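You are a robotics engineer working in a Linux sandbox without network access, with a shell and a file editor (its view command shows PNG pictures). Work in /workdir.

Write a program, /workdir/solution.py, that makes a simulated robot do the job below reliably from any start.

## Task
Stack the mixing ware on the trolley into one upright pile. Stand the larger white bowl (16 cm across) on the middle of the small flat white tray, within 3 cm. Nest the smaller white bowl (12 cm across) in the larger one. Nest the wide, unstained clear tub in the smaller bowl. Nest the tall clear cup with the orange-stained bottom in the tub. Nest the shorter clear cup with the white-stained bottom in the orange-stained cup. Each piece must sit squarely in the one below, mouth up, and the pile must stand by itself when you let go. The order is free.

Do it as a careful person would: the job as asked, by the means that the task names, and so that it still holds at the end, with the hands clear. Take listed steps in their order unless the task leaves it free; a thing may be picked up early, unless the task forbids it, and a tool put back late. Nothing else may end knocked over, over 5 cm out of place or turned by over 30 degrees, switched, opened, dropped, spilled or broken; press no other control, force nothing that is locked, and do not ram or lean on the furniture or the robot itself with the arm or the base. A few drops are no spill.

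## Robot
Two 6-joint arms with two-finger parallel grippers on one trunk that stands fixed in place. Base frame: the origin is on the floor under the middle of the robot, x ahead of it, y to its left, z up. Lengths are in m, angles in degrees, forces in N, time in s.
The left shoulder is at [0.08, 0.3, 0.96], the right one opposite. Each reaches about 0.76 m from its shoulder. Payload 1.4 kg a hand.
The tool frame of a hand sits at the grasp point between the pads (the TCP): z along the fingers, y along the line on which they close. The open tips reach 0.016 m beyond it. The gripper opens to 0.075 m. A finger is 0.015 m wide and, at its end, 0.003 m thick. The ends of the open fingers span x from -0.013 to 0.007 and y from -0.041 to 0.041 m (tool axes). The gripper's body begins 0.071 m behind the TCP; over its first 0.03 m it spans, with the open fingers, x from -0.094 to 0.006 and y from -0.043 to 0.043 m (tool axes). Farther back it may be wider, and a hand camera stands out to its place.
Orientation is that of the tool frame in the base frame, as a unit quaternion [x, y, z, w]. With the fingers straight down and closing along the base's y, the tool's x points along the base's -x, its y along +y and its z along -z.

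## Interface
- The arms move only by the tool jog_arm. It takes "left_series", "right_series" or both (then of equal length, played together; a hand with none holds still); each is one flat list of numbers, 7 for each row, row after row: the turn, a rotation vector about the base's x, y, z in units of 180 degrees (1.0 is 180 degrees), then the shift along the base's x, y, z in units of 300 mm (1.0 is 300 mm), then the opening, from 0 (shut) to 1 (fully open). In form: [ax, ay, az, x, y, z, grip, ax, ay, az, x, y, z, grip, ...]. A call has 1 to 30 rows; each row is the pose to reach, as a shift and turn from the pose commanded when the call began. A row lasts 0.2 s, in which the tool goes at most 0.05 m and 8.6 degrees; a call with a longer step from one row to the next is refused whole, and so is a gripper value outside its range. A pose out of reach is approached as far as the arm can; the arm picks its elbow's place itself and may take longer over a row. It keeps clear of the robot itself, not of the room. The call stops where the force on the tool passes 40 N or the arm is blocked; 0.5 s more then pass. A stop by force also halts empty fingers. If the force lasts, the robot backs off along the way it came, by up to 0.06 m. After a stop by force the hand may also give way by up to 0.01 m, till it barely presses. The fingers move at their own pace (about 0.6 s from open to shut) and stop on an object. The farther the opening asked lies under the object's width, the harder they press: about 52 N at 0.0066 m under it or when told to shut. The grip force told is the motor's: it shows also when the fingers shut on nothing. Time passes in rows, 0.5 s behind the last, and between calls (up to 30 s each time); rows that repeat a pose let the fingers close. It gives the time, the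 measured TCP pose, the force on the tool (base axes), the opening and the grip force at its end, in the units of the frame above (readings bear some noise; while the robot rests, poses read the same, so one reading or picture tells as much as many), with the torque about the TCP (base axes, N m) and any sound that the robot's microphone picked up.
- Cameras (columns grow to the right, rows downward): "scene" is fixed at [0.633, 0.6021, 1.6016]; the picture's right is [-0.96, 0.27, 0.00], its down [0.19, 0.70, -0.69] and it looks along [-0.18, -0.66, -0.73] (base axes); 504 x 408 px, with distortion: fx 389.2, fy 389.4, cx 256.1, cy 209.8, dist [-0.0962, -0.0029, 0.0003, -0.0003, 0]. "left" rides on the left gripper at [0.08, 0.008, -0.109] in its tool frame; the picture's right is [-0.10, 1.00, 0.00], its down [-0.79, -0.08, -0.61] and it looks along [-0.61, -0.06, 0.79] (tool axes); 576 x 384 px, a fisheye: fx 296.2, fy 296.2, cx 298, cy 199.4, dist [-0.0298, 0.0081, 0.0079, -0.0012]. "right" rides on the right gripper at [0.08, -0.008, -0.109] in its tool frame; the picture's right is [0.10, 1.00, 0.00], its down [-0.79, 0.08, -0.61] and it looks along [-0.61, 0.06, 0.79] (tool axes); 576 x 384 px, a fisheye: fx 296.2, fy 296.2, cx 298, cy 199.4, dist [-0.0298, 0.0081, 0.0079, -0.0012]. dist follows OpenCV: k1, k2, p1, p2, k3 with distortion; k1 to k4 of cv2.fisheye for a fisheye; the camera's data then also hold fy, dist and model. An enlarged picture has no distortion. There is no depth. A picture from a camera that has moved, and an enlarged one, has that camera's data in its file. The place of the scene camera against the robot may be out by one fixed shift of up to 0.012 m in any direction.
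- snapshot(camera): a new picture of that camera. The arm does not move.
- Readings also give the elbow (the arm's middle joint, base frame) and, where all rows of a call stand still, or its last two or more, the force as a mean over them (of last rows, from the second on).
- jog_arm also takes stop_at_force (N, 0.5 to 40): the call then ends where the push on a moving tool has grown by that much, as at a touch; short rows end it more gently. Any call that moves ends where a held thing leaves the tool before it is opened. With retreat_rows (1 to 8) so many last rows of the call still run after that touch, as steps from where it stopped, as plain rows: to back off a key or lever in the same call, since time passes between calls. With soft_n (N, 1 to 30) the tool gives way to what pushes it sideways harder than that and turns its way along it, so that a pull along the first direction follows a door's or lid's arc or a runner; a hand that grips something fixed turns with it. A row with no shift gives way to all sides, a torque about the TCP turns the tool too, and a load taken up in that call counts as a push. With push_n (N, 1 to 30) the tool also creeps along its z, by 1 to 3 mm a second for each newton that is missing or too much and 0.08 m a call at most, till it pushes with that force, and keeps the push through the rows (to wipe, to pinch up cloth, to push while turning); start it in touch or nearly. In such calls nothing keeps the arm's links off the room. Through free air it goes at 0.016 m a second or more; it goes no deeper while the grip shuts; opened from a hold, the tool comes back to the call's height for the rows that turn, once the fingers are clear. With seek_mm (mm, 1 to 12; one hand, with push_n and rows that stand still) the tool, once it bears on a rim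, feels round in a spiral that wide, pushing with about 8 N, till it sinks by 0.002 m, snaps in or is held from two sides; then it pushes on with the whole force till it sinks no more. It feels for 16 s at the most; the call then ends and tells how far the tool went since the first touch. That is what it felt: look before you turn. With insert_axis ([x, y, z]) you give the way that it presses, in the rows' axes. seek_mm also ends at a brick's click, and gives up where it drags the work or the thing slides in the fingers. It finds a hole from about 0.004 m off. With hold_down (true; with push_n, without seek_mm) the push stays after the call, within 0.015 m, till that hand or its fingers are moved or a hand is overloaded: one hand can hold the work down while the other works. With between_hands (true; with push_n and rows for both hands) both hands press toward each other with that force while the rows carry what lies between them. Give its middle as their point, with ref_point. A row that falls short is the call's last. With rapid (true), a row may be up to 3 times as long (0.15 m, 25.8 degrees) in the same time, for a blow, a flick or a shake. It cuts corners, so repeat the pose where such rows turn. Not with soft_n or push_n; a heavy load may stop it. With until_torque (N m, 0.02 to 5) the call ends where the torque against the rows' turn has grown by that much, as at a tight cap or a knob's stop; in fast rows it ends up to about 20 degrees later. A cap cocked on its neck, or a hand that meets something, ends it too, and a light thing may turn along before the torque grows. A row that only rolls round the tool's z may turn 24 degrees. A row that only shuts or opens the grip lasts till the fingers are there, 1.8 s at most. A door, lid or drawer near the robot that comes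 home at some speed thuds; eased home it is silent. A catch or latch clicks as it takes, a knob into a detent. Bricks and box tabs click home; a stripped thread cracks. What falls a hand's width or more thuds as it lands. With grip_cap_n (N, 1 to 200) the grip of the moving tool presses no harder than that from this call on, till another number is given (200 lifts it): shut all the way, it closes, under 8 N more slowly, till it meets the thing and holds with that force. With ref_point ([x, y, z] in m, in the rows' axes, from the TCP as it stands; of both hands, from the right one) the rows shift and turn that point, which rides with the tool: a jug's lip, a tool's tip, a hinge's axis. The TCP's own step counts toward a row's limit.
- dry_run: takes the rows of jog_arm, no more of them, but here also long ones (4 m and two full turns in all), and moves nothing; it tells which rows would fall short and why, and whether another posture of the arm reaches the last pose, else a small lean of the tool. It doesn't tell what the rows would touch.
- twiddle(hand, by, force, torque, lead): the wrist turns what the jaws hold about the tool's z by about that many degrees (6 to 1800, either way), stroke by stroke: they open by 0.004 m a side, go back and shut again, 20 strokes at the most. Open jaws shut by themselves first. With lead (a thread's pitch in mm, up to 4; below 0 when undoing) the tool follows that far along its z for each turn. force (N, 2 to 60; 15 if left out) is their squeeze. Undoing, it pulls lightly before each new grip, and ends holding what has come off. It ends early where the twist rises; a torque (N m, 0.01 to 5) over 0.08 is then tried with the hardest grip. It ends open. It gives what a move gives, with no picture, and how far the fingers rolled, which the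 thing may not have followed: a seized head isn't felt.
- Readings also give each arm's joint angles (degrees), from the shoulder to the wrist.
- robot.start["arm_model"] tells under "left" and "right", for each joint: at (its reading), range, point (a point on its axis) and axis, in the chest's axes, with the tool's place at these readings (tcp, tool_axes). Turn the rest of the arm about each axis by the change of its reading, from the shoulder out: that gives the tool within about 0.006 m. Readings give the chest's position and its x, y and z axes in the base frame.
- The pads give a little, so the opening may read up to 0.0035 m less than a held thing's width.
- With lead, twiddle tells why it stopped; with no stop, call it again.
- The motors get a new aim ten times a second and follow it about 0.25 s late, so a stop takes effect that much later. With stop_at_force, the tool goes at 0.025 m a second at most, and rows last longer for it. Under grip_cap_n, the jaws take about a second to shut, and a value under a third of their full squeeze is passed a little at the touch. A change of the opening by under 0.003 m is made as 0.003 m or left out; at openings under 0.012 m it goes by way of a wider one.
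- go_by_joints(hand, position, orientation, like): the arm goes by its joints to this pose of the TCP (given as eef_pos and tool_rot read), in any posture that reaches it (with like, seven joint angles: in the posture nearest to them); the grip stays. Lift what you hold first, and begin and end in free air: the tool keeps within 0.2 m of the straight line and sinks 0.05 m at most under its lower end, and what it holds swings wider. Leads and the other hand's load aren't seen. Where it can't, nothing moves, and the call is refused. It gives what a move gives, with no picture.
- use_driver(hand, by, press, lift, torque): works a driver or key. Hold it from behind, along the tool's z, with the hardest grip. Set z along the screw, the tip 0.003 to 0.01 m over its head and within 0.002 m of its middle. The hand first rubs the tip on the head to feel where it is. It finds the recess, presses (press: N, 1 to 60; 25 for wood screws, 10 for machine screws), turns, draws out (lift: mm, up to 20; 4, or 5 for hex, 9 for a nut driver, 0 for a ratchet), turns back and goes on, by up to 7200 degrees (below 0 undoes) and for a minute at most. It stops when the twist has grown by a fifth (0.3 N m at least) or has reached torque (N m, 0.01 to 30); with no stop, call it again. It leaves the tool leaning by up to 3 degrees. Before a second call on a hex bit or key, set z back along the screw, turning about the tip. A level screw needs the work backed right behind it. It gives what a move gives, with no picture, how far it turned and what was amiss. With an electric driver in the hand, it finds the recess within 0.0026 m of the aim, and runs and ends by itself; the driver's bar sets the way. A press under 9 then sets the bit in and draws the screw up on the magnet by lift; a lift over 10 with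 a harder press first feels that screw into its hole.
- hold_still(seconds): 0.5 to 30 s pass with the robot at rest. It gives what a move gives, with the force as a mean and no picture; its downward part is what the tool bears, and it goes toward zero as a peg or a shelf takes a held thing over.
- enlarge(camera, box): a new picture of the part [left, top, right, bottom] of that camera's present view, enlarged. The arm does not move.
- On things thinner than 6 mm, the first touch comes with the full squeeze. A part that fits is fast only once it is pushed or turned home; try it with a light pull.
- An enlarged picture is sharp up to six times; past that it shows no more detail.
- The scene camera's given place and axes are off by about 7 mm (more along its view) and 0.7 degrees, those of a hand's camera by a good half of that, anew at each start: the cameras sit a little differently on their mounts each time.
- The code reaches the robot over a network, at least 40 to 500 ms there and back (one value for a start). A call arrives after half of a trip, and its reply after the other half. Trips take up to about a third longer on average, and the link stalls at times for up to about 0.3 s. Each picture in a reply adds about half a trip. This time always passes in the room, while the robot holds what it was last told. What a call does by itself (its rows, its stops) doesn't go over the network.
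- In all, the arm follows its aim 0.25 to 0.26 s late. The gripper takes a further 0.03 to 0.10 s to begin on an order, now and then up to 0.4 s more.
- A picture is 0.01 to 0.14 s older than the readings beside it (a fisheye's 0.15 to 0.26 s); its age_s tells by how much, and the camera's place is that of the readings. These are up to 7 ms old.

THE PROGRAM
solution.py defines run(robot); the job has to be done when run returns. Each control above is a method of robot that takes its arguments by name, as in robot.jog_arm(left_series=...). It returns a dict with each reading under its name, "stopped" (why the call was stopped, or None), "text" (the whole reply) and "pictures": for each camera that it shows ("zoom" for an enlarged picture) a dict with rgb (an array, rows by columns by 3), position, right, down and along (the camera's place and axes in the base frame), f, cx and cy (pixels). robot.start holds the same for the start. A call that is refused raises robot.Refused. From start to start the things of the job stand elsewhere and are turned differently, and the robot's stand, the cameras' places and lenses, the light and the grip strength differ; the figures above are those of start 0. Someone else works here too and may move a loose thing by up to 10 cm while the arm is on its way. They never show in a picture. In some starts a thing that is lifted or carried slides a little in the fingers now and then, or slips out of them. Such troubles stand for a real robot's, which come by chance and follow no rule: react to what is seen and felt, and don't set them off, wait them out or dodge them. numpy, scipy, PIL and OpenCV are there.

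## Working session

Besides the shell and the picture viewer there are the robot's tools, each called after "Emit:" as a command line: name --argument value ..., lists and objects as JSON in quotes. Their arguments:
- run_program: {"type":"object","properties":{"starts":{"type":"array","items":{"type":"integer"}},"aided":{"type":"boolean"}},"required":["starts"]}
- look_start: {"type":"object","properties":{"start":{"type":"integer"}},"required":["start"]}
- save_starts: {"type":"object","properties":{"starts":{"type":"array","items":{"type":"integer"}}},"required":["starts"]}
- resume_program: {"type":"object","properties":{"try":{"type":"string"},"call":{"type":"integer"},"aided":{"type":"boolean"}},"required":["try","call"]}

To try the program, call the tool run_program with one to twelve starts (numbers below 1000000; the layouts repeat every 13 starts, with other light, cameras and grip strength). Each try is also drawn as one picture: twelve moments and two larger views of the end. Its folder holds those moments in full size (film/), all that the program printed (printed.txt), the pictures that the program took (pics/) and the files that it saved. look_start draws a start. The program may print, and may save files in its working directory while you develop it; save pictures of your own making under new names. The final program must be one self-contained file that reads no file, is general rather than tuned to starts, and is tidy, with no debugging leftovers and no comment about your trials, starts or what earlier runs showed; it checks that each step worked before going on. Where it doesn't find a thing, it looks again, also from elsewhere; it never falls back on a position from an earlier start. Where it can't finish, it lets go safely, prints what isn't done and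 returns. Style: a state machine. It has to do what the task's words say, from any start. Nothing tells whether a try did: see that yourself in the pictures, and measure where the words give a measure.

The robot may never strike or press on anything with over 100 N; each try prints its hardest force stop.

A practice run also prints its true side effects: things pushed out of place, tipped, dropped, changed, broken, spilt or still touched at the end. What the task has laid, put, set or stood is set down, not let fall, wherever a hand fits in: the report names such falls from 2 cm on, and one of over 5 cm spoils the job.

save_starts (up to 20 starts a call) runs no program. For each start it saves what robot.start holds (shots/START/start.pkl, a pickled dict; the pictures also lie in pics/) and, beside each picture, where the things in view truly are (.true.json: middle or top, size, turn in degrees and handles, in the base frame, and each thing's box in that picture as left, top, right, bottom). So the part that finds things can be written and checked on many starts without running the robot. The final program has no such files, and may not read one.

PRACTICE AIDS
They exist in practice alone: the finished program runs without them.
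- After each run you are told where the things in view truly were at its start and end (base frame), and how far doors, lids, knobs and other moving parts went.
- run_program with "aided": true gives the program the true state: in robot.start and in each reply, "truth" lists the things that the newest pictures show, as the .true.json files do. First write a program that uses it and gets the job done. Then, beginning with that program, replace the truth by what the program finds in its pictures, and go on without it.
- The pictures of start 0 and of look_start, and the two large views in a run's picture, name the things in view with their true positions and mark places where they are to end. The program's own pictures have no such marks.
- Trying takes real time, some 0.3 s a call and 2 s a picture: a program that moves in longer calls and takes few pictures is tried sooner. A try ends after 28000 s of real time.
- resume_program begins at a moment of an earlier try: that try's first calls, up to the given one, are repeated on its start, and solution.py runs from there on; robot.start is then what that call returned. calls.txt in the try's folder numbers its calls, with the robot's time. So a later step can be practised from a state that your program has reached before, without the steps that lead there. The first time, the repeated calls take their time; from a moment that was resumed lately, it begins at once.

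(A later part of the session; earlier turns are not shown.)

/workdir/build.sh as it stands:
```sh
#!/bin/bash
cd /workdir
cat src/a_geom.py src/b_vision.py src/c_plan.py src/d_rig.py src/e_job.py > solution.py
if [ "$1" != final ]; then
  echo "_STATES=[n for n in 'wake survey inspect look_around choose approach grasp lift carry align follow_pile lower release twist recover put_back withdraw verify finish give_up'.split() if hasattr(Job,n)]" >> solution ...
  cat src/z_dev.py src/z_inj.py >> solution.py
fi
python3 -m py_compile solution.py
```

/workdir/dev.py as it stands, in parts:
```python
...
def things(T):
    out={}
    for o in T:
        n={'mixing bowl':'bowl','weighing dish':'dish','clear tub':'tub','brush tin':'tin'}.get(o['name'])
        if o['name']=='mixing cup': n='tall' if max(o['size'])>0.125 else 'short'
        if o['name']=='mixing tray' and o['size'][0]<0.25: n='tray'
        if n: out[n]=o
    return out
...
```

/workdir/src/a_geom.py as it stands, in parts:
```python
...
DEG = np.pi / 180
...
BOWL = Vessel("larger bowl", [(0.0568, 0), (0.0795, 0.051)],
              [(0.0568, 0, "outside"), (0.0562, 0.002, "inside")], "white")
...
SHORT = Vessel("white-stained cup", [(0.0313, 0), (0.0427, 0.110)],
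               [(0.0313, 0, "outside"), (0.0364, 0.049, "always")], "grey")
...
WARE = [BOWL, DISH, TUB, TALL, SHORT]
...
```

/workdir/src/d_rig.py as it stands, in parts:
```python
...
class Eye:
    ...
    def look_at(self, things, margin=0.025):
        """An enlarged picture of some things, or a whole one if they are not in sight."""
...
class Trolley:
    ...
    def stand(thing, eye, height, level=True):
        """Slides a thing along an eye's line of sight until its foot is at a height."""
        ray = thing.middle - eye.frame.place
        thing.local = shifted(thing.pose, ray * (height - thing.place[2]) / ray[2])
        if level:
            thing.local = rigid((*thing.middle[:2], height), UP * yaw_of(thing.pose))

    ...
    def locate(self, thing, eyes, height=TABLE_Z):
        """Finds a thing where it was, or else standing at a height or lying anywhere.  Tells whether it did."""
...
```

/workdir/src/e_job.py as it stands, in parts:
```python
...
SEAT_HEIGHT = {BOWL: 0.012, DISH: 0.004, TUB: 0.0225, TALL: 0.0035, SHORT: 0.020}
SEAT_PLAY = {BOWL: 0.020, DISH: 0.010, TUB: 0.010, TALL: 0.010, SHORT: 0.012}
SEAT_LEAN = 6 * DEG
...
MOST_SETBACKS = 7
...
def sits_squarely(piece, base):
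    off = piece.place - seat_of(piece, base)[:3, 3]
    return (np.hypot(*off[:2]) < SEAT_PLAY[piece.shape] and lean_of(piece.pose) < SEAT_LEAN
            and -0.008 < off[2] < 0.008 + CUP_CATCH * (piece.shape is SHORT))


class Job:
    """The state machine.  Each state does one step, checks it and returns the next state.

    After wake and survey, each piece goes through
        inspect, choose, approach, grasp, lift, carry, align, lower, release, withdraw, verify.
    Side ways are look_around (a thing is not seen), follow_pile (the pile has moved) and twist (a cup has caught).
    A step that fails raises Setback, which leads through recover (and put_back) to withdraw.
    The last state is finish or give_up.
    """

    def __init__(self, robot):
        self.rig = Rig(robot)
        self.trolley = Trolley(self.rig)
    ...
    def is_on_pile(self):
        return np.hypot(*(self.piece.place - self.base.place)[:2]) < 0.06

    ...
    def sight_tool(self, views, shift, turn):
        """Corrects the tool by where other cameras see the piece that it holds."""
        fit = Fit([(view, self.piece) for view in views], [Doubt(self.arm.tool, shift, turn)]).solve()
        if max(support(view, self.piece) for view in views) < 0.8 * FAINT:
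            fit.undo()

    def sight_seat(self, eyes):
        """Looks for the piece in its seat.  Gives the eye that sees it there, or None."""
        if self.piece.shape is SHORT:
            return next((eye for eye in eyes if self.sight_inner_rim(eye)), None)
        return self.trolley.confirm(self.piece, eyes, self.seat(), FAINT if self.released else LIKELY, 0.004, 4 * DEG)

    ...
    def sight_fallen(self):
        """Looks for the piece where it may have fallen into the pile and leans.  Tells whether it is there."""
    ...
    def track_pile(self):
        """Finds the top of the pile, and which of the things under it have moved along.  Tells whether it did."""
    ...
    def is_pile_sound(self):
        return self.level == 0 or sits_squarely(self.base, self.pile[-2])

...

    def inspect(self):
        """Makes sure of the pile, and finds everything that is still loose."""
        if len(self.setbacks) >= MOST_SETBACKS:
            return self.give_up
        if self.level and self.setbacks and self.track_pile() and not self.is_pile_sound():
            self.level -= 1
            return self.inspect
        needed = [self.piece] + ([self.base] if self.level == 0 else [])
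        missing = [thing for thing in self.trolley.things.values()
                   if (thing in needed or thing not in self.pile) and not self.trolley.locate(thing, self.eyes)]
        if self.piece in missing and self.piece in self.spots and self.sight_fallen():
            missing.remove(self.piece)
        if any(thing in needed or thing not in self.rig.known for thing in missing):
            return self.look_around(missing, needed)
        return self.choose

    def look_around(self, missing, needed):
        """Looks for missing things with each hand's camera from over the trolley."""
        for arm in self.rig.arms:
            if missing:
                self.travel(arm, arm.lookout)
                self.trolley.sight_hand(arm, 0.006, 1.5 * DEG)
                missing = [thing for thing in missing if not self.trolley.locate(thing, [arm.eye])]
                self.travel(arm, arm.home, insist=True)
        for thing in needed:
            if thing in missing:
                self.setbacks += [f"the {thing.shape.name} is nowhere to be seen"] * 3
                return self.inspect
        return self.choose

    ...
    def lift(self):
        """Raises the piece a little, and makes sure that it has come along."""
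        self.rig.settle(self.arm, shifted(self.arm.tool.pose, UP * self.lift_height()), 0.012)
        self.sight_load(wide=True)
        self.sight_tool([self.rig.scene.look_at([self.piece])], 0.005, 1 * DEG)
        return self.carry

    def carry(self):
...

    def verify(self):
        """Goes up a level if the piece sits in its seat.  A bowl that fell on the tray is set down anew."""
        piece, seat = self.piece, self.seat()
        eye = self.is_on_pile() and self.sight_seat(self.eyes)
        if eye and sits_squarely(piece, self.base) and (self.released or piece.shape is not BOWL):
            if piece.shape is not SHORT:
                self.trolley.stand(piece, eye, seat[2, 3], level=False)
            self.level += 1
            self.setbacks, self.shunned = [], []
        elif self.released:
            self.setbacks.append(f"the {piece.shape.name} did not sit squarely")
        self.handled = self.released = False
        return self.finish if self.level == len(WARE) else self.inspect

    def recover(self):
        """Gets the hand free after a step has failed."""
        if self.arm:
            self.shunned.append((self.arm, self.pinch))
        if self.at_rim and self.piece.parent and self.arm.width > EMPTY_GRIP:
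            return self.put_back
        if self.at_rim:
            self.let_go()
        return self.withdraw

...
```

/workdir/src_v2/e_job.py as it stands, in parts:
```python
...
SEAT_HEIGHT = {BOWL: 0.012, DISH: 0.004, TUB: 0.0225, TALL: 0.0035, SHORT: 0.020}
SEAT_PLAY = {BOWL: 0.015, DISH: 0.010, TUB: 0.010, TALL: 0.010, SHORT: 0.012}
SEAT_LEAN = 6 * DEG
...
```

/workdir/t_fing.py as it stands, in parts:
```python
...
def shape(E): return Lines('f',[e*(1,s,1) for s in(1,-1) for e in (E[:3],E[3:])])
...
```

```bash
cd /workdir && for s in 45 50; do echo "--- $s"; awk '/INJECT/{f=1} f' runs/022_start$s/dev.txt | grep -v 'jog' | awk '/== lower/{exit} {print}' | sed -E 's/ +/ /g' | cut -c1-230 | grep -E '^==|^!!|bowl|dish' | head -60; done
```

```text
--- 45
!! SETBACK carry level 1 Setback('injected slip')
== recover level 1
== withdraw level 1
 #74 fit cam/tool in hand [-1.7 -8.8 0.2] [-0.6 -0.3 -1.3] tray 0.49/0.6 bowl 0.07/0.9 dish 0.14/1.0 tall 0.48/1.0 short 0.48/1.0 tin 0.80/0.8 tub 0.45/1.0 | 
== verify level 1
== inspect level 1
 #75 fit bowl in scene [ 3.2 -10.6 -1.8] [1.5 2. 0. ] bowl 0.13/0.9 | bowl [463.4 69.5 835.7] lean 2.4 (true [456. 49. 838.] tilt 0 err [ 7.4 20.5 -2.3])
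 #77 fit bowl in scene [0.4 0. 0.1] [-0. -0. 0.] bowl 0.81/1.0 | bowl [455.4 35. 837.6] lean 0.0 (true [456. 49. 838.] tilt 0 err [ -0.6 -14. -0.4])
 bowl [455.4 35. 837.5] lean 0.0 (true [456. 49. 838.] tilt 0 err [ -0.6 -14. -0.5])
 dish [472.7 154.1 929.8] lean 2.8 (true [461. 183. 830.] tilt 18 err [ 11.7 -28.9 99.8])
== inspect level 0
 #80 fit bowl in scene [0.2 0. 0.2] [-0. -0. 0.] bowl 0.83/1.0 | bowl [455.6 35. 837.7] lean 0.1 (true [456. 49. 838.] tilt 0 err [ -0.4 -14. -0.3])
 #81 fit dish in scene [ 7.9 7.1 -5.6] [ 0. -0.3 0. ] dish 0.12/1.0 | dish [480.4 161.3 924. ] lean 2.5 (true [461. 183. 830.] tilt 18 err [ 19.4 -21.7 94. ])
 #83 fit dish in scene [-0.9 3.5 1.7] [-0.1 0.1 0. ] dish 0.40/1.0 | dish [454.1 178.5 824.2] lean 0.2 (true [461. 183. 830.] tilt 18 err [-6.9 -4.5 -5.8])
 #83 fit dish in scene [ 1.9 -9.4 4.5] [-17.9 0.2 0. ] dish 0.95/1.0 | dish [455.9 169.1 828.7] lean 18.0 (true [461. 183. 830.] tilt 18 err [ -5.1 -13.9 -1.3])
 #84 fit dish in scene [ 0.2 -0.4 0.4] [-0.1 -0.1 0. ] dish 0.95/1.0 | dish [456.3 168.8 829.3] lean 18.1 (true [461. 183. 830.] tilt 18 err [ -4.7 -14.2 -0.7])
 bowl [455.6 35. 837.7] lean 0.1 (true [456. 49. 838.] tilt 0 err [ -0.4 -14. -0.3])
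 dish [456.3 168.8 829.3] lean 18.1 (true [461. 183. 830.] tilt 18 err [ -4.7 -14.2 -0.7])
== choose level 0
== approach level 0
 #90 fit cam/tool in hand [-5. 11.7 -2.3] [ 0.8 -0. 0.3] tray 0.77/0.4 bowl 0.74/0.8 dish 0.58/0.9 tall 0.13/0.3 short 0.48/1.0 tin 0.10/1.0 tub 0.00/0.1 | 
 #90 fit cam/tool in hand [ 0.3 -0.4 -0.6] [-0.1 -0.1 0.1] bowl 0.75/0.8 | bowl [455.6 35. 837.7] lean 0.1 (true [456. 49. 838.] tilt 0 err [ -0.4 -14. -0.3])
== grasp level 0
 #97 fit cam/tool in hand [-0.8 1. -0.6] [ 0. 0.1 -0.1] tray 0.63/0.4 bowl 0.75/0.9 dish 0.32/0.9 tall 0.18/0.3 short 0.38/1.0 tin 0.09/0.8 tub 0.01/0.1 | 
 #97 fit cam/tool in hand [-0.1 -0. -0.8] [-0.2 -0.1 0.1] bowl 0.76/0.9 | bowl [455.6 35. 837.7] lean 0.1 (true [456. 49. 838.] tilt 0 err [ -0.4 -14. -0.3])
== lift level 0
 #103 fit bowl in hand [-1.8 0.2 -1.1] [-0.5 -2.1 -4. ] bowl 0.70/1.0 | bowl [450.6 30. 857.7] lean 1.7 (true [452. 45. 857.] tilt 2 err [ -1.4 -15. 0.7])
 #104 fit cam/tool in scene [0.4 1.3 1. ] [-0. -0. 0.] bowl 0.81/1.0 | bowl [450. 30.3 856.1] lean 1.7 (true [452. 45. 857.] tilt 2 err [ -2. -14.7 -0.9])
== carry level 0
== align level 0
 #106 fit bowl in hand [-0.1 0. -0.1] [-0. -0. -0.] bowl 0.69/0.9 | bowl [456.1 74.5 857.3] lean 1.7 (true [460. 86. 860.] tilt 2 err [ -3.9 -11.5 -2.7])
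 #107 fit cam/tool in scene [ 1.8 -2.7 -2.1] [ 0. 0.8 -0.2] bowl 0.77/1.0 bowl 0.59/0.8 | bowl [458.4 71.8 859.8] lean 2.1 (true [460. 86. 860.] tilt 2 err [ -1.6 -14.2 -0.2])
--- 50
!! SETBACK carry level 1 Setback('injected slip')
== recover level 1
== withdraw level 1
 #74 fit cam/tool in hand [ 2.1 -3.9 -4.9] [-0.3 -0.6 -0.4] tray 0.62/0.7 bowl 0.10/0.9 dish 0.07/1.0 tall 0.32/0.9 short 0.38/1.0 tin 0.77/1.0 tub 0.35/0.9 | 
== verify level 1
== inspect level 1
 #75 fit bowl in scene [ 4.7 -13.3 7.3] [ 0.5 -0.5 0. ] bowl 0.62/0.6 | bowl [491.8 -18. 844.8] lean 0.7 (true [488. -12. 838.] tilt 0 err [ 3.8 -6. 6.8])
 #77 fit dish in scene [-4.4 -1.5 3.9] [-0. 1. 0.] dish 0.16/1.0 | dish [494.4 63.9 934.3] lean 3.7 (true [474. 124. 823.] tilt 0 err [ 20.4 -60.1 111.3])
 #79 fit dish in scene [-1.7 1.1 0.5] [ 0.1 -0.1 0. ] dish 0.90/1.0 | dish [473.3 111.1 823. ] lean 0.1 (true [474. 124. 823.] tilt 0 err [ -0.7 -12.9 0. ])
 bowl [488.3 -23.2 837.5] lean 0.7 (true [488. -12. 838.] tilt 0 err [ 0.3 -11.2 -0.5])
 dish [473.1 110.8 822.5] lean 0.0 (true [474. 124. 823.] tilt 0 err [ -0.9 -13.2 -0.5])
== choose level 1
== approach level 1
 #85 fit cam/tool in hand [-3. 1.9 2.7] [0. 0.6 0.2] tray 0.20/0.1 bowl 0.01/0.1 dish 0.91/0.8 short 0.53/0.6 tin 0.37/1.0 | 
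 #85 fit cam/tool in hand [-0.2 -0.1 0.3] [-0. -0. 0.] dish 0.91/0.8 | dish [473.1 110.8 822.5] lean 0.0 (true [474. 124. 823.] tilt 0 err [ -0.9 -13.2 -0.5])
== grasp level 1
 #89 fit cam/tool in hand [-1.7 2. 1.3] [ 0.1 -0.2 -0.4] tray 0.24/0.1 bowl 0.04/0.2 dish 0.85/0.7 short 0.38/0.3 tin 0.52/1.0 | 
 #89 fit cam/tool in hand [-0.2 0.1 -0.2] [-0.1 0.2 0. ] dish 0.87/0.7 | dish [473.1 110.8 822.5] lean 0.0 (true [474. 124. 823.] tilt 0 err [ -0.9 -13.2 -0.5])
== lift level 1
 #94 fit dish in hand [2.7 0.9 2.7] [0.3 2.4 0.9] dish 0.82/0.9 | dish [472.1 111.4 847. ] lean 3.6 (true [474. 124. 847.] tilt 4 err [ -1.9 -12.6 -0. ])
 #95 fit cam/tool in scene [ 0.7 -0.1 0.6] [ 0.1 0.3 -0.1] dish 0.90/0.9 | dish [472.5 110.9 846.3] lean 3.5 (true [474. 124. 847.] tilt 4 err [ -1.5 -13.1 -0.7])
== carry level 1
== align level 1
 #97 fit dish in hand [-0.1 -0. 0.2] [-0.1 0.2 -0. ] dish 0.77/1.0 | dish [481.9 -25.4 897.3] lean 2.7 (true [483. -12. 900.] tilt 3 err [ -1.1 -13.4 -2.7])
 #99 fit cam/tool in handZ [-1.3 0.1 2.2] [-0.4 0.1 0.5] tray 0.93/0.6 bowl 0.22/0.9 | 
 #98 fit cam/tool in scene [-0.6 -1.3 -1.4] [-0.1 -0.3 0.1] dish 0.81/0.9 dish 0.69/0.8 | dish [482.7 -25.2 899.1] lean 2.6 (true [483. -12. 900.] tilt 3 err [ -0.3 -13.2 -0.9])
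== follow_pile level 1
 #100 fit bowl in scene [ 0. -5. 0.2] [0.1 0.4 0. ] bowl 0.78/0.7 | bowl [488.3 -28.2 837.6] lean 0.7 (true [488. -16. 838.] tilt 0 err [ 0.3 -12.2 -0.4])
== carry level 1
== align level 1
 #102 fit dish in hand [ 0. 0. -0.] [-0. 0.1 0.1] dish 0.77/1.0 | dish [480.4 -28.5 896.3] lean 2.5 (true [480. -16. 897.] tilt 3 err [ 0.4 -12.5 -0.7])
 #104 fit cam/tool in handZ [-1.6 -2.8 1.4] [0.2 0. 0.1] tray 0.94/0.5 bowl 0.22/0.9 | 
 #103 fit cam/tool in scene [-1.5 -0.9 -0.6] [ 0.1 -0.1 -0.1] dish 0.80/0.9 dish 0.29/0.8 | dish [481.1 -27.1 897.6] lean 2.4 (true [480. -16. 897.] tilt 3 err [ 1.1 -11.1 0.6])
```

```bash
cd /workdir && python3 - <<'EOF'
p='src/e_job.py'
s=open(p).read()
s=s.replace("SEAT_PLAY = {BOWL: 0.020,","SEAT_PLAY = {BOWL: 0.015,")
old=s[s.index("    def inspect(self):"):s.index("    def look_around(self")]
new='''    def inspect(self):
        """Makes sure of the pile, and finds everything that is still loose."""
        if len(self.setbacks) >= MOST_SETBACKS:
            return self.give_up
        disturbed = self.level and self.setbacks and self.track_pile() and not self.is_pile_sound()
        needed = [self.piece] + ([self.base] if self.level == 0 else [])
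        missing = [thing for thing in self.trolley.things.values()
                   if (thing in needed or thing not in self.pile) and not self.trolley.locate(thing, self.eyes)]
        if self.piece in missing and self.piece in self.spots and self.sight_fallen():
            missing.remove(self.piece)
        in_pile = self.level and self.piece not in missing and self.is_on_pile()
        if in_pile and sits_squarely(self.piece, self.base):
            return self.advance
        if disturbed and not in_pile:
            self.level -= 1
            return self.inspect
        if any(thing in needed or thing not in self.rig.known for thing in missing):
            return self.look_around(missing, needed)
        return self.choose

'''
s=s.replace(old,new)
old=s[s.index("    def verify(self):"):s.index("    def recover(self):")]
new='''    def verify(self):
        """Makes sure that the piece sits in its seat.  A bowl that fell on the tray is set down anew."""
        piece, seat, released = self.piece, self.seat(), self.released
        eye = self.is_on_pile() and self.sight_seat(self.eyes)
        self.handled = self.released = False
        if eye and sits_squarely(piece, self.base) and (released or piece.shape is not BOWL):
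            if piece.shape is not SHORT:
                self.trolley.stand(piece, eye, seat[2, 3], level=False)
            return self.advance
        if released:
            self.setbacks.append(f"the {piece.shape.name} did not sit squarely")
        return self.inspect

    def advance(self):
        """Counts the piece to the pile, and turns to the next one."""
        self.level += 1
        self.setbacks, self.shunned = [], []
        return self.finish if self.level == len(WARE) else self.inspect

'''
s=s.replace(old,new)
s=s.replace('''        self.sight_tool([self.rig.scene.look_at([self.piece])], 0.005, 1 * DEG)
        return self.carry
''','''        self.sight_tool([self.rig.scene.look_at([self.piece])], 0.005, 1 * DEG)
        return self.put_back if self.setbacks and not self.is_pile_sound() else self.carry
''')
s=s.replace("release, withdraw, verify.","release, withdraw, verify, advance.")
open(p,'w').write(s)
EOF
sed -i 's/withdraw verify finish/withdraw verify advance finish/' build.sh && cat sq.sh && diff src_v2/e_job.py src/e_job.py | head -120
```

```text
#!/bin/bash
# state sequence of runs, nominal cycles folded
for d in runs/$1; do echo -n "${d#runs/}: "; grep '^==\|^!!' $d/dev.txt | awk '{if($1=="!!") printf "!! "; else printf "%s%s ",$2,$4}' | sed -E 's/(lower[0-9] )+/lower /g; s/inspect([0-9]) choose[0-9] approach[0-9] grasp[0-9] lift[0-9] carry[0-9] align[0-9] lower release[0-9] withdraw[0-9] verify[0-9]/./g; s/wake0 survey0//' | cut -c1-420; echo; done | grep .
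38c38
<         inspect, choose, approach, grasp, lift, carry, align, lower, release, withdraw, verify.
---
>         inspect, choose, approach, grasp, lift, carry, align, lower, release, withdraw, verify, advance.
198a199,209
>     def sight_fallen(self):
>         """Looks for the piece where it may have fallen into the pile and leans.  Tells whether it is there."""
>         piece, before, seat = self.piece, self.piece.local, self.seat()
>         for eye in self.eyes:
>             piece.local = seat
>             view = eye.look_at([self.base], margin=0.08)
>             if self.trolley.search(piece, eye, view, piece.shape.leaning(), seat[2, 3], enough=(SURE + CLEAR) / 2):
>                 return True
>         piece.local = before
>         return False
> 
246,248c257
<         if self.level and self.setbacks and self.track_pile() and not self.is_pile_sound():
<             self.level -= 1
<             return self.inspect
---
>         disturbed = self.level and self.setbacks and self.track_pile() and not self.is_pile_sound()
251a261,268
>         if self.piece in missing and self.piece in self.spots and self.sight_fallen():
>             missing.remove(self.piece)
>         in_pile = self.level and self.piece not in missing and self.is_on_pile()
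>         if in_pile and sits_squarely(self.piece, self.base):
>             return self.advance
>         if disturbed and not in_pile:
>             self.level -= 1
>             return self.inspect
326c343
<         return self.carry
---
>         return self.put_back if self.setbacks and not self.is_pile_sound() else self.carry
419,420c436,437
<         """Goes up a level if the piece sits in its seat.  A bowl that fell on the tray is set down anew."""
<         piece, seat = self.piece, self.seat()
---
>         """Makes sure that the piece sits in its seat.  A bowl that fell on the tray is set down anew."""
>         piece, seat, released = self.piece, self.seat(), self.released
422c439,440
<         if eye and sits_squarely(piece, self.base) and (self.released or piece.shape is not BOWL):
---
>         self.handled = self.released = False
>         if eye and sits_squarely(piece, self.base) and (released or piece.shape is not BOWL):
425,427c443,444
<             self.level += 1
<             self.setbacks, self.shunned = [], []
<         elif self.released:
---
>             return self.advance
>         if released:
429c446,451
<         self.handled = self.released = False
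---
>         return self.inspect
> 
>     def advance(self):
>         """Counts the piece to the pile, and turns to the next one."""
>         self.level += 1
>         self.setbacks, self.shunned = [], []
```

```bash
cd /workdir && python3 - <<'EOF'
p='src/e_job.py'
s=open(p).read()
s=s.replace("        if in_pile and sits_squarely(self.piece, self.base):\n","        if in_pile and sits_squarely(self.piece, self.base) and self.sight_seat(self.eyes):\n")
open(p,'w').write(s)
EOF
sed -i 's/withdraw\[0-9\] verify\[0-9\]\//withdraw[0-9] verify[0-9]( advance[0-9])?\//' sq.sh
python3 mkinj.py '42:1,carry,0.72' '39:1,carry,0.75' '40:1,carry,0.7' '43:1,carry,0.55' '45:1,carry,0.7' '46:1,carry,0.68' '48:1,carry,0.78' '50:1,carry,0.75' && ./build.sh && head -1 src/z_inj.py
```

```text
_INJ={(416, -5): [(1, 'carry', 0.72)], (458, 14): [(1, 'carry', 0.75)], (480, 0): [(1, 'carry', 0.7)], (360, 69): [(1, 'carry', 0.55)], (463, 95): [(1, 'carry', 0.7)], (494, 16): [(1, 'carry', 0.68)], (444, 74): [(1, 'carry', 0.78)], (486, 8): [(1, 'carry', 0.75)]}
```

Emit:
run_program --starts '[42,39,40,43,45,46,48,50]' --aided true

```text
start 42: the program ran to its end; ended at 195 s after 212 calls; force stops 0; side effects: none; picture: runs/023_start42/film.png
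truly, at the start (base frame, m): mixing bowl middle [0.71, 0.0, 0.826], turned 90.0 degrees; mixing tray middle [0.416, -0.005, 0.806], turned 164.0 degrees; weighing dish middle [0.428, 0.178, 0.823], turned 100.0 degrees; clear tub middle [0.52, -0.18, 0.85], turned 90.0 degrees; mixing cup middle [0.66, -0.16, 0.87], turned 90.0 degrees; mixing cup middle [0.702, 0.236, 0.855], turned -94.0 degrees; flat brush middle [0.417, -0.376, 0.805], turned 94.0 degrees; flat brush middle [0.461, 0.336, 0.912], turned -96.0 degrees; paint tube middle [0.548, -0.284, 0.812], turned 173.0 degrees; flat brush middle [0.472, 0.338, 0.896], turned -95.0 degrees; paint tube middle [0.55, -0.364, 0.812], turned -171.0 degrees; round brush middle [0.482, 0.331, 0.906], turned -94.0 degrees; brush tin middle [0.484, 0.353, 0.862], turned 90.0 degrees; flat brush middle [0.493, 0.336, 0.898], turned -93.0 degrees; flat brush middle [0.504, 0.335, 0.905], turned -92.0 degrees; paint tube middle [0.582, -0.442, 0.812], turned -173.0 degrees
truly, at the end (base frame, m): mixing bowl middle [0.42, 0.005, 0.838], turned 89.0 degrees; mixing tray middle [0.416, -0.005, 0.806], turned 164.0 degrees; weighing dish middle [0.416, 0.011, 0.839], turned 95.0 degrees; clear tub middle [0.416, 0.011, 0.889], turned 91.0 degrees; mixing cup middle [0.417, 0.012, 0.912], turned 83.0 degrees; mixing cup middle [0.417, 0.012, 0.917], turned -97.0 degrees; flat brush middle [0.461, 0.336, 0.912], turned -96.0 degrees; flat brush middle [0.472, 0.338, 0.896], turned -95.0 degrees; round brush middle [0.482, 0.331, 0.906], turned -94.0 degrees; flat brush middle [0.493, 0.336, 0.898], turned -93.0 degrees; flat brush middle [0.504, 0.335, 0.905], turned -92.0 degrees; brush tin middle [0.484, 0.353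, 0.862], turned 90.0 degrees; flat brush middle [0.417, -0.376, 0.805], turned 94.0 degrees; paint tube middle [0.548, -0.284, 0.812], turned 173.0 degrees; paint tube middle [0.55, -0.364, 0.812], turned -171.0 degrees
SB carry 1 injected slip
SB approach 2 the clear tub is not where it was
Done: the pile stands 1.0 cm from the middle of the tray.

start 39: the program ran to its end; ended at 182 s after 205 calls; force stops 0; side effects: none; picture: runs/023_start39/film.png
truly, at the start (base frame, m): mixing bowl middle [0.728, 0.017, 0.826], turned -8.0 degrees; mixing tray middle [0.458, 0.014, 0.806], turned -168.0 degrees; weighing dish middle [0.484, 0.186, 0.823], turned 174.0 degrees; clear tub middle [0.52, -0.18, 0.85], turned 90.0 degrees; mixing cup middle [0.66, -0.16, 0.87], turned 90.0 degrees; mixing cup middle [0.632, 0.289, 0.855], turned 163.0 degrees; flat brush middle [0.417, -0.376, 0.805], turned 94.0 degrees; flat brush middle [0.461, 0.336, 0.912], turned -96.0 degrees; paint tube middle [0.548, -0.284, 0.812], turned 173.0 degrees; paint tube middle [0.55, -0.364, 0.812], turned -171.0 degrees; round brush middle [0.482, 0.331, 0.906], turned -94.0 degrees; brush tin middle [0.484, 0.353, 0.862], turned 90.0 degrees; flat brush middle [0.493, 0.336, 0.898], turned -93.0 degrees; flat brush middle [0.504, 0.335, 0.905], turned -92.0 degrees; paint tube middle [0.582, -0.442, 0.812], turned -173.0 degrees; paint tube middle [0.604, -0.52, 0.812], turned 151.0 degrees
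truly, at the end (base frame, m): mixing bowl middle [0.457, 0.015, 0.838], turned -7.0 degrees; mixing tray middle [0.458, 0.014, 0.806], turned -168.0 degrees; weighing dish middle [0.452, 0.024, 0.839], turned 160.0 degrees; clear tub middle [0.452, 0.024, 0.889], turned 139.0 degrees; mixing cup middle [0.453, 0.023, 0.913], turned 111.0 degrees; mixing cup middle [0.453, 0.023, 0.917], turned 111.0 degrees; flat brush middle [0.461, 0.336, 0.912], turned -96.0 degrees; flat brush middle [0.472, 0.338, 0.896], turned -95.0 degrees; round brush middle [0.482, 0.331, 0.906], turned -94.0 degrees; flat brush middle [0.493, 0.336, 0.898], turned -93.0 degrees; flat brush middle [0.504, 0.335, 0.905], turned -92.0 degrees; flat brush middle [0.417, -0.376, 0.805], turned 94.0 degrees; brush tin middle [0.484, 0.353, 0.862], turned 90.0 degrees; paint tube middle [0.548, -0.284, 0.812], turned 173.0 degrees; paint tube middle [0.55, -0.364, 0.812], turned -171.0 degrees
SB carry 1 injected slip
Done: the pile stands 0.1 cm from the middle of the tray.

start 40: the program ran to its end; ended at 187 s after 214 calls; force stops 0; side effects: none; picture: runs/023_start40/film.png
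truly, at the start (base frame, m): mixing bowl middle [0.67, 0.038, 0.826], turned 84.0 degrees; mixing tray middle [0.48, 0.0, 0.806], turned 90.0 degrees; weighing dish middle [0.47, 0.2, 0.823], turned 90.0 degrees; clear tub middle [0.47, -0.18, 0.85], turned 90.0 degrees; mixing cup middle [0.629, -0.13, 0.87], turned -31.0 degrees; mixing cup middle [0.685, 0.205, 0.855], turned -35.0 degrees; flat brush middle [0.367, -0.376, 0.805], turned 94.0 degrees; flat brush middle [0.411, 0.336, 0.912], turned -96.0 degrees; round brush middle [0.432, 0.331, 0.906], turned -94.0 degrees; flat brush middle [0.422, 0.338, 0.896], turned -95.0 degrees; paint tube middle [0.498, -0.284, 0.812], turned 173.0 degrees; flat brush middle [0.443, 0.336, 0.898], turned -93.0 degrees; flat brush middle [0.454, 0.335, 0.905], turned -92.0 degrees; paint tube middle [0.5, -0.364, 0.812], turned -171.0 degrees; brush tin middle [0.434, 0.353, 0.862], turned 90.0 degrees; paint tube middle [0.532, -0.442, 0.812], turned -173.0 degrees
truly, at the end (base frame, m): mixing bowl middle [0.477, 0.003, 0.838], turned 85.0 degrees; mixing tray middle [0.48, 0.0, 0.806], turned 90.0 degrees; weighing dish middle [0.478, 0.011, 0.839], turned 87.0 degrees; clear tub middle [0.478, 0.012, 0.889], turned 130.0 degrees; mixing cup middle [0.478, 0.012, 0.912], turned -9.0 degrees; mixing cup middle [0.478, 0.012, 0.917], turned -45.0 degrees; flat brush middle [0.411, 0.336, 0.912], turned -96.0 degrees; round brush middle [0.432, 0.331, 0.906], turned -94.0 degrees; flat brush middle [0.422, 0.338, 0.896], turned -95.0 degrees; flat brush middle [0.443, 0.336, 0.898], turned -93.0 degrees; flat brush middle [0.454, 0.335, 0.905], turned -92.0 degrees; brush tin middle [0.434, 0.353, 0.862],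 turned 90.0 degrees; flat brush middle [0.367, -0.376, 0.805], turned 94.0 degrees; paint tube middle [0.498, -0.284, 0.812], turned 173.0 degrees; paint tube middle [0.5, -0.364, 0.812], turned -171.0 degrees; paint tube middle [0.532, -0.442, 0.812], turned -173.0 degrees
SB carry 1 injected slip
Done: the pile stands 0.5 cm from the middle of the tray.

start 43: the program ran to its end; ended at 337 s after 349 calls; force stops 0; side effects: none; picture: runs/023_start43/film.png
truly, at the start (base frame, m): mixing bowl middle [0.633, 0.056, 0.826], turned 162.0 degrees; mixing tray middle [0.36, 0.069, 0.806], turned -162.0 degrees; weighing dish middle [0.42, 0.25, 0.823], turned 90.0 degrees; clear tub middle [0.42, -0.13, 0.85], turned 90.0 degrees; mixing cup middle [0.56, -0.11, 0.87], turned 90.0 degrees; mixing cup middle [0.649, 0.309, 0.855], turned -129.0 degrees; paint tube middle [0.45, -0.314, 0.812], turned -171.0 degrees; paint tube middle [0.448, -0.234, 0.812], turned 173.0 degrees; flat brush middle [0.317, -0.326, 0.805], turned 94.0 degrees; flat brush middle [0.404, 0.385, 0.905], turned -92.0 degrees; flat brush middle [0.393, 0.386, 0.898], turned -93.0 degrees; paint tube middle [0.482, -0.392, 0.812], turned -173.0 degrees; round brush middle [0.382, 0.381, 0.906], turned -94.0 degrees; brush tin middle [0.384, 0.403, 0.862], turned 90.0 degrees; flat brush middle [0.361, 0.386, 0.912], turned -96.0 degrees; paint tube middle [0.504, -0.47, 0.812], turned 151.0 degrees
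truly, at the end (base frame, m): mixing bowl middle [0.361, 0.057, 0.838], turned -170.0 degrees; mixing tray middle [0.36, 0.069, 0.806], turned -162.0 degrees; weighing dish middle [0.363, 0.057, 0.839], turned 67.0 degrees; clear tub middle [0.363, 0.057, 0.889], turned 111.0 degrees; mixing cup middle [0.363, 0.058, 0.912], turned 120.0 degrees; mixing cup middle [0.363, 0.058, 0.917], turned -132.0 degrees; flat brush middle [0.361, 0.386, 0.912], turned -96.0 degrees; round brush middle [0.382, 0.381, 0.906], turned -94.0 degrees; flat brush middle [0.372, 0.388, 0.896], turned -95.0 degrees; flat brush middle [0.404, 0.385, 0.905], turned -92.0 degrees; flat brush middle [0.393, 0.386, 0.898], turned -93.0 degrees; brush tin middle [0.384, 0.403, 0.862], turned 90.0 degrees; flat brush middle [0.317, -0.326, 0.805], turned 94.0 degrees; paint tube middle [0.45, -0.314, 0.812], turned -171.0 degrees; paint tube middle [0.448, -0.234, 0.812], turned 173.0 degrees; paint tube middle [0.482, -0.392, 0.812], turned -173.0 degrees
SB carry 1 injected slip
follow_pile 1
follow_pile 1
Done: the pile stands 1.3 cm from the middle of the tray.

start 45: the program ran to its end; ended at 207 s after 223 calls; force stops 0; side effects: none; picture: runs/023_start45/film.png
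truly, at the start (base frame, m): mixing bowl middle [0.721, 0.092, 0.826], turned 124.0 degrees; mixing tray middle [0.463, 0.095, 0.806], turned -2.0 degrees; weighing dish middle [0.47, 0.25, 0.823], turned 90.0 degrees; clear tub middle [0.47, -0.13, 0.85], turned 90.0 degrees; mixing cup middle [0.61, -0.11, 0.87], turned 90.0 degrees; mixing cup middle [0.726, 0.266, 0.855], turned -168.0 degrees; flat brush middle [0.367, -0.326, 0.805], turned 94.0 degrees; paint tube middle [0.5, -0.314, 0.812], turned -171.0 degrees; flat brush middle [0.411, 0.386, 0.912], turned -96.0 degrees; paint tube middle [0.498, -0.234, 0.812], turned 173.0 degrees; flat brush middle [0.422, 0.388, 0.896], turned -95.0 degrees; round brush middle [0.432, 0.381, 0.906], turned -94.0 degrees; flat brush middle [0.443, 0.386, 0.898], turned -93.0 degrees; brush tin middle [0.434, 0.403, 0.862], turned 90.0 degrees; flat brush middle [0.454, 0.385, 0.905], turned -92.0 degrees; paint tube middle [0.532, -0.392, 0.812], turned -173.0 degrees
truly, at the end (base frame, m): mixing bowl middle [0.463, 0.098, 0.838], turned 126.0 degrees; mixing tray middle [0.463, 0.095, 0.806], turned -2.0 degrees; weighing dish middle [0.465, 0.107, 0.839], turned 113.0 degrees; clear tub middle [0.465, 0.107, 0.889], turned 88.0 degrees; mixing cup middle [0.467, 0.108, 0.912], turned 119.0 degrees; mixing cup middle [0.467, 0.108, 0.917], turned -169.0 degrees; flat brush middle [0.411, 0.386, 0.912], turned -96.0 degrees; round brush middle [0.432, 0.381, 0.906], turned -94.0 degrees; flat brush middle [0.422, 0.388, 0.896], turned -95.0 degrees; flat brush middle [0.443, 0.386, 0.898], turned -93.0 degrees; flat brush middle [0.454, 0.385, 0.905], turned -92.0 degrees; flat brush middle [0.367, -0.326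, 0.805], turned 94.0 degrees; brush tin middle [0.434, 0.403, 0.862], turned 90.0 degrees; paint tube middle [0.5, -0.314, 0.812], turned -171.0 degrees; paint tube middle [0.498, -0.234, 0.812], turned 173.0 degrees; paint tube middle [0.532, -0.392, 0.812], turned -173.0 degrees
SB carry 1 injected slip
twist 4
Done: the pile stands 0.3 cm from the middle of the tray.

start 46: the program ran to its end; ended at 225 s after 228 calls; force stops 0; side effects: none; picture: runs/023_start46/film.png
truly, at the start (base frame, m): mixing bowl middle [0.734, 0.033, 0.826], turned -85.0 degrees; mixing tray middle [0.494, 0.016, 0.806], turned -163.0 degrees; weighing dish middle [0.52, 0.2, 0.823], turned 90.0 degrees; clear tub middle [0.52, -0.18, 0.85], turned 90.0 degrees; mixing cup middle [0.66, -0.16, 0.87], turned 90.0 degrees; mixing cup middle [0.705, 0.218, 0.855], turned -113.0 degrees; flat brush middle [0.417, -0.376, 0.805], turned 94.0 degrees; flat brush middle [0.461, 0.336, 0.912], turned -96.0 degrees; paint tube middle [0.548, -0.284, 0.812], turned 173.0 degrees; flat brush middle [0.472, 0.338, 0.896], turned -95.0 degrees; paint tube middle [0.55, -0.364, 0.812], turned -171.0 degrees; round brush middle [0.482, 0.331, 0.906], turned -94.0 degrees; brush tin middle [0.484, 0.353, 0.862], turned 90.0 degrees; flat brush middle [0.493, 0.336, 0.898], turned -93.0 degrees; flat brush middle [0.504, 0.335, 0.905], turned -92.0 degrees; paint tube middle [0.582, -0.442, 0.812], turned -173.0 degrees
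truly, at the end (base frame, m): mixing bowl middle [0.502, 0.033, 0.838], turned -90.0 degrees; mixing tray middle [0.494, 0.016, 0.806], turned -163.0 degrees; weighing dish middle [0.504, 0.043, 0.839], turned 82.0 degrees; clear tub middle [0.504, 0.044, 0.889], turned 155.0 degrees; mixing cup middle [0.504, 0.046, 0.912], turned 113.0 degrees; mixing cup middle [0.504, 0.046, 0.917], turned -139.0 degrees; flat brush middle [0.461, 0.336, 0.912], turned -96.0 degrees; flat brush middle [0.472, 0.338, 0.896], turned -95.0 degrees; round brush middle [0.482, 0.331, 0.906], turned -94.0 degrees; flat brush middle [0.493, 0.336, 0.898], turned -93.0 degrees; flat brush middle [0.504, 0.335, 0.905], turned -92.0 degrees; brush tin middle [0.484, 0.353, 0.862], turned 90.0 degrees; flat brush middle [0.417, -0.376, 0.805], turned 94.0 degrees; paint tube middle [0.548, -0.284, 0.812], turned 173.0 degrees; paint tube middle [0.55, -0.364, 0.812], turned -171.0 degrees
SB carry 1 injected slip
twist 4
Not done: the smaller bowl does not sit squarely.
Not done: the pile stands 2.0 cm from the middle of the tray.

start 48: the program ran to its end; ended at 208 s after 222 calls; force stops 0; side effects: none; picture: runs/023_start48/film.png
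truly, at the start (base frame, m): mixing bowl middle [0.684, 0.07, 0.826], turned -86.0 degrees; mixing tray middle [0.444, 0.074, 0.806], turned -92.0 degrees; weighing dish middle [0.47, 0.25, 0.823], turned 90.0 degrees; clear tub middle [0.47, -0.13, 0.85], turned 90.0 degrees; mixing cup middle [0.614, -0.077, 0.87], turned 88.0 degrees; mixing cup middle [0.637, 0.26, 0.855], turned -59.0 degrees; flat brush middle [0.367, -0.326, 0.805], turned 94.0 degrees; paint tube middle [0.5, -0.314, 0.812], turned -171.0 degrees; flat brush middle [0.412, 0.387, 0.91], turned -94.0 degrees; paint tube middle [0.498, -0.234, 0.812], turned 173.0 degrees; flat brush middle [0.423, 0.388, 0.896], turned -95.0 degrees; round brush middle [0.433, 0.381, 0.906], turned -94.0 degrees; flat brush middle [0.444, 0.386, 0.898], turned -93.0 degrees; brush tin middle [0.434, 0.403, 0.862], turned 91.0 degrees; flat brush middle [0.455, 0.385, 0.905], turned -91.0 degrees; paint tube middle [0.532, -0.392, 0.812], turned -173.0 degrees
truly, at the end (base frame, m): mixing bowl middle [0.443, 0.075, 0.838], turned -86.0 degrees; mixing tray middle [0.444, 0.074, 0.806], turned -92.0 degrees; weighing dish middle [0.444, 0.082, 0.839], turned 80.0 degrees; clear tub middle [0.444, 0.081, 0.889], turned 91.0 degrees; mixing cup middle [0.443, 0.083, 0.912], turned 107.0 degrees; mixing cup middle [0.443, 0.083, 0.917], turned -109.0 degrees; flat brush middle [0.412, 0.387, 0.91], turned -94.0 degrees; round brush middle [0.433, 0.381, 0.906], turned -94.0 degrees; flat brush middle [0.423, 0.388, 0.896], turned -95.0 degrees; flat brush middle [0.444, 0.386, 0.898], turned -93.0 degrees; flat brush middle [0.455, 0.385, 0.905], turned -91.0 degrees; flat brush middle [0.367, -0.326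, 0.805], turned 94.0 degrees; brush tin middle [0.434, 0.403, 0.862], turned 91.0 degrees; paint tube middle [0.5, -0.314, 0.812], turned -171.0 degrees; paint tube middle [0.498, -0.234, 0.812], turned 173.0 degrees; paint tube middle [0.532, -0.392, 0.812], turned -173.0 degrees
SB carry 1 injected slip
twist 4
Done: the pile stands 0.1 cm from the middle of the tray.

start 50: the program ran to its end; ended at 189 s after 209 calls; force stops 0; side effects: none; picture: runs/023_start50/film.png
truly, at the start (base frame, m): mixing bowl middle [0.714, 0.017, 0.826], turned 95.0 degrees; mixing tray middle [0.486, 0.008, 0.806], turned 23.0 degrees; weighing dish middle [0.536, 0.194, 0.823], turned -90.0 degrees; clear tub middle [0.52, -0.18, 0.85], turned 90.0 degrees; mixing cup middle [0.66, -0.16, 0.87], turned 90.0 degrees; mixing cup middle [0.725, 0.188, 0.855], turned -110.0 degrees; flat brush middle [0.417, -0.376, 0.805], turned 94.0 degrees; flat brush middle [0.461, 0.336, 0.912], turned -96.0 degrees; paint tube middle [0.548, -0.284, 0.812], turned 173.0 degrees; flat brush middle [0.472, 0.338, 0.896], turned -95.0 degrees; paint tube middle [0.55, -0.364, 0.812], turned -171.0 degrees; round brush middle [0.482, 0.331, 0.906], turned -94.0 degrees; brush tin middle [0.484, 0.353, 0.862], turned 90.0 degrees; flat brush middle [0.493, 0.336, 0.898], turned -93.0 degrees; flat brush middle [0.504, 0.335, 0.905], turned -92.0 degrees; paint tube middle [0.582, -0.442, 0.812], turned -173.0 degrees
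truly, at the end (base frame, m): mixing bowl middle [0.488, 0.014, 0.838], turned 107.0 degrees; mixing tray middle [0.486, 0.008, 0.806], turned 23.0 degrees; weighing dish middle [0.487, 0.025, 0.839], turned -77.0 degrees; clear tub middle [0.487, 0.025, 0.889], turned 121.0 degrees; mixing cup middle [0.489, 0.024, 0.912], turned 109.0 degrees; mixing cup middle [0.489, 0.025, 0.917], turned -107.0 degrees; flat brush middle [0.461, 0.336, 0.912], turned -96.0 degrees; flat brush middle [0.472, 0.338, 0.896], turned -95.0 degrees; round brush middle [0.482, 0.331, 0.906], turned -94.0 degrees; flat brush middle [0.493, 0.336, 0.898], turned -93.0 degrees; flat brush middle [0.504, 0.335, 0.905], turned -92.0 degrees; brush tin middle [0.484, 0.353, 0.862], turned 90.0 degrees; flat brush middle [0.417, -0.376, 0.805], turned 94.0 degrees; paint tube middle [0.548, -0.284, 0.812], turned 173.0 degrees; paint tube middle [0.55, -0.364, 0.812], turned -171.0 degrees
SB carry 1 injected slip
Not done: the smaller bowl does not sit squarely.
Not done: the pile stands 0.6 cm from the middle of the tray.
```

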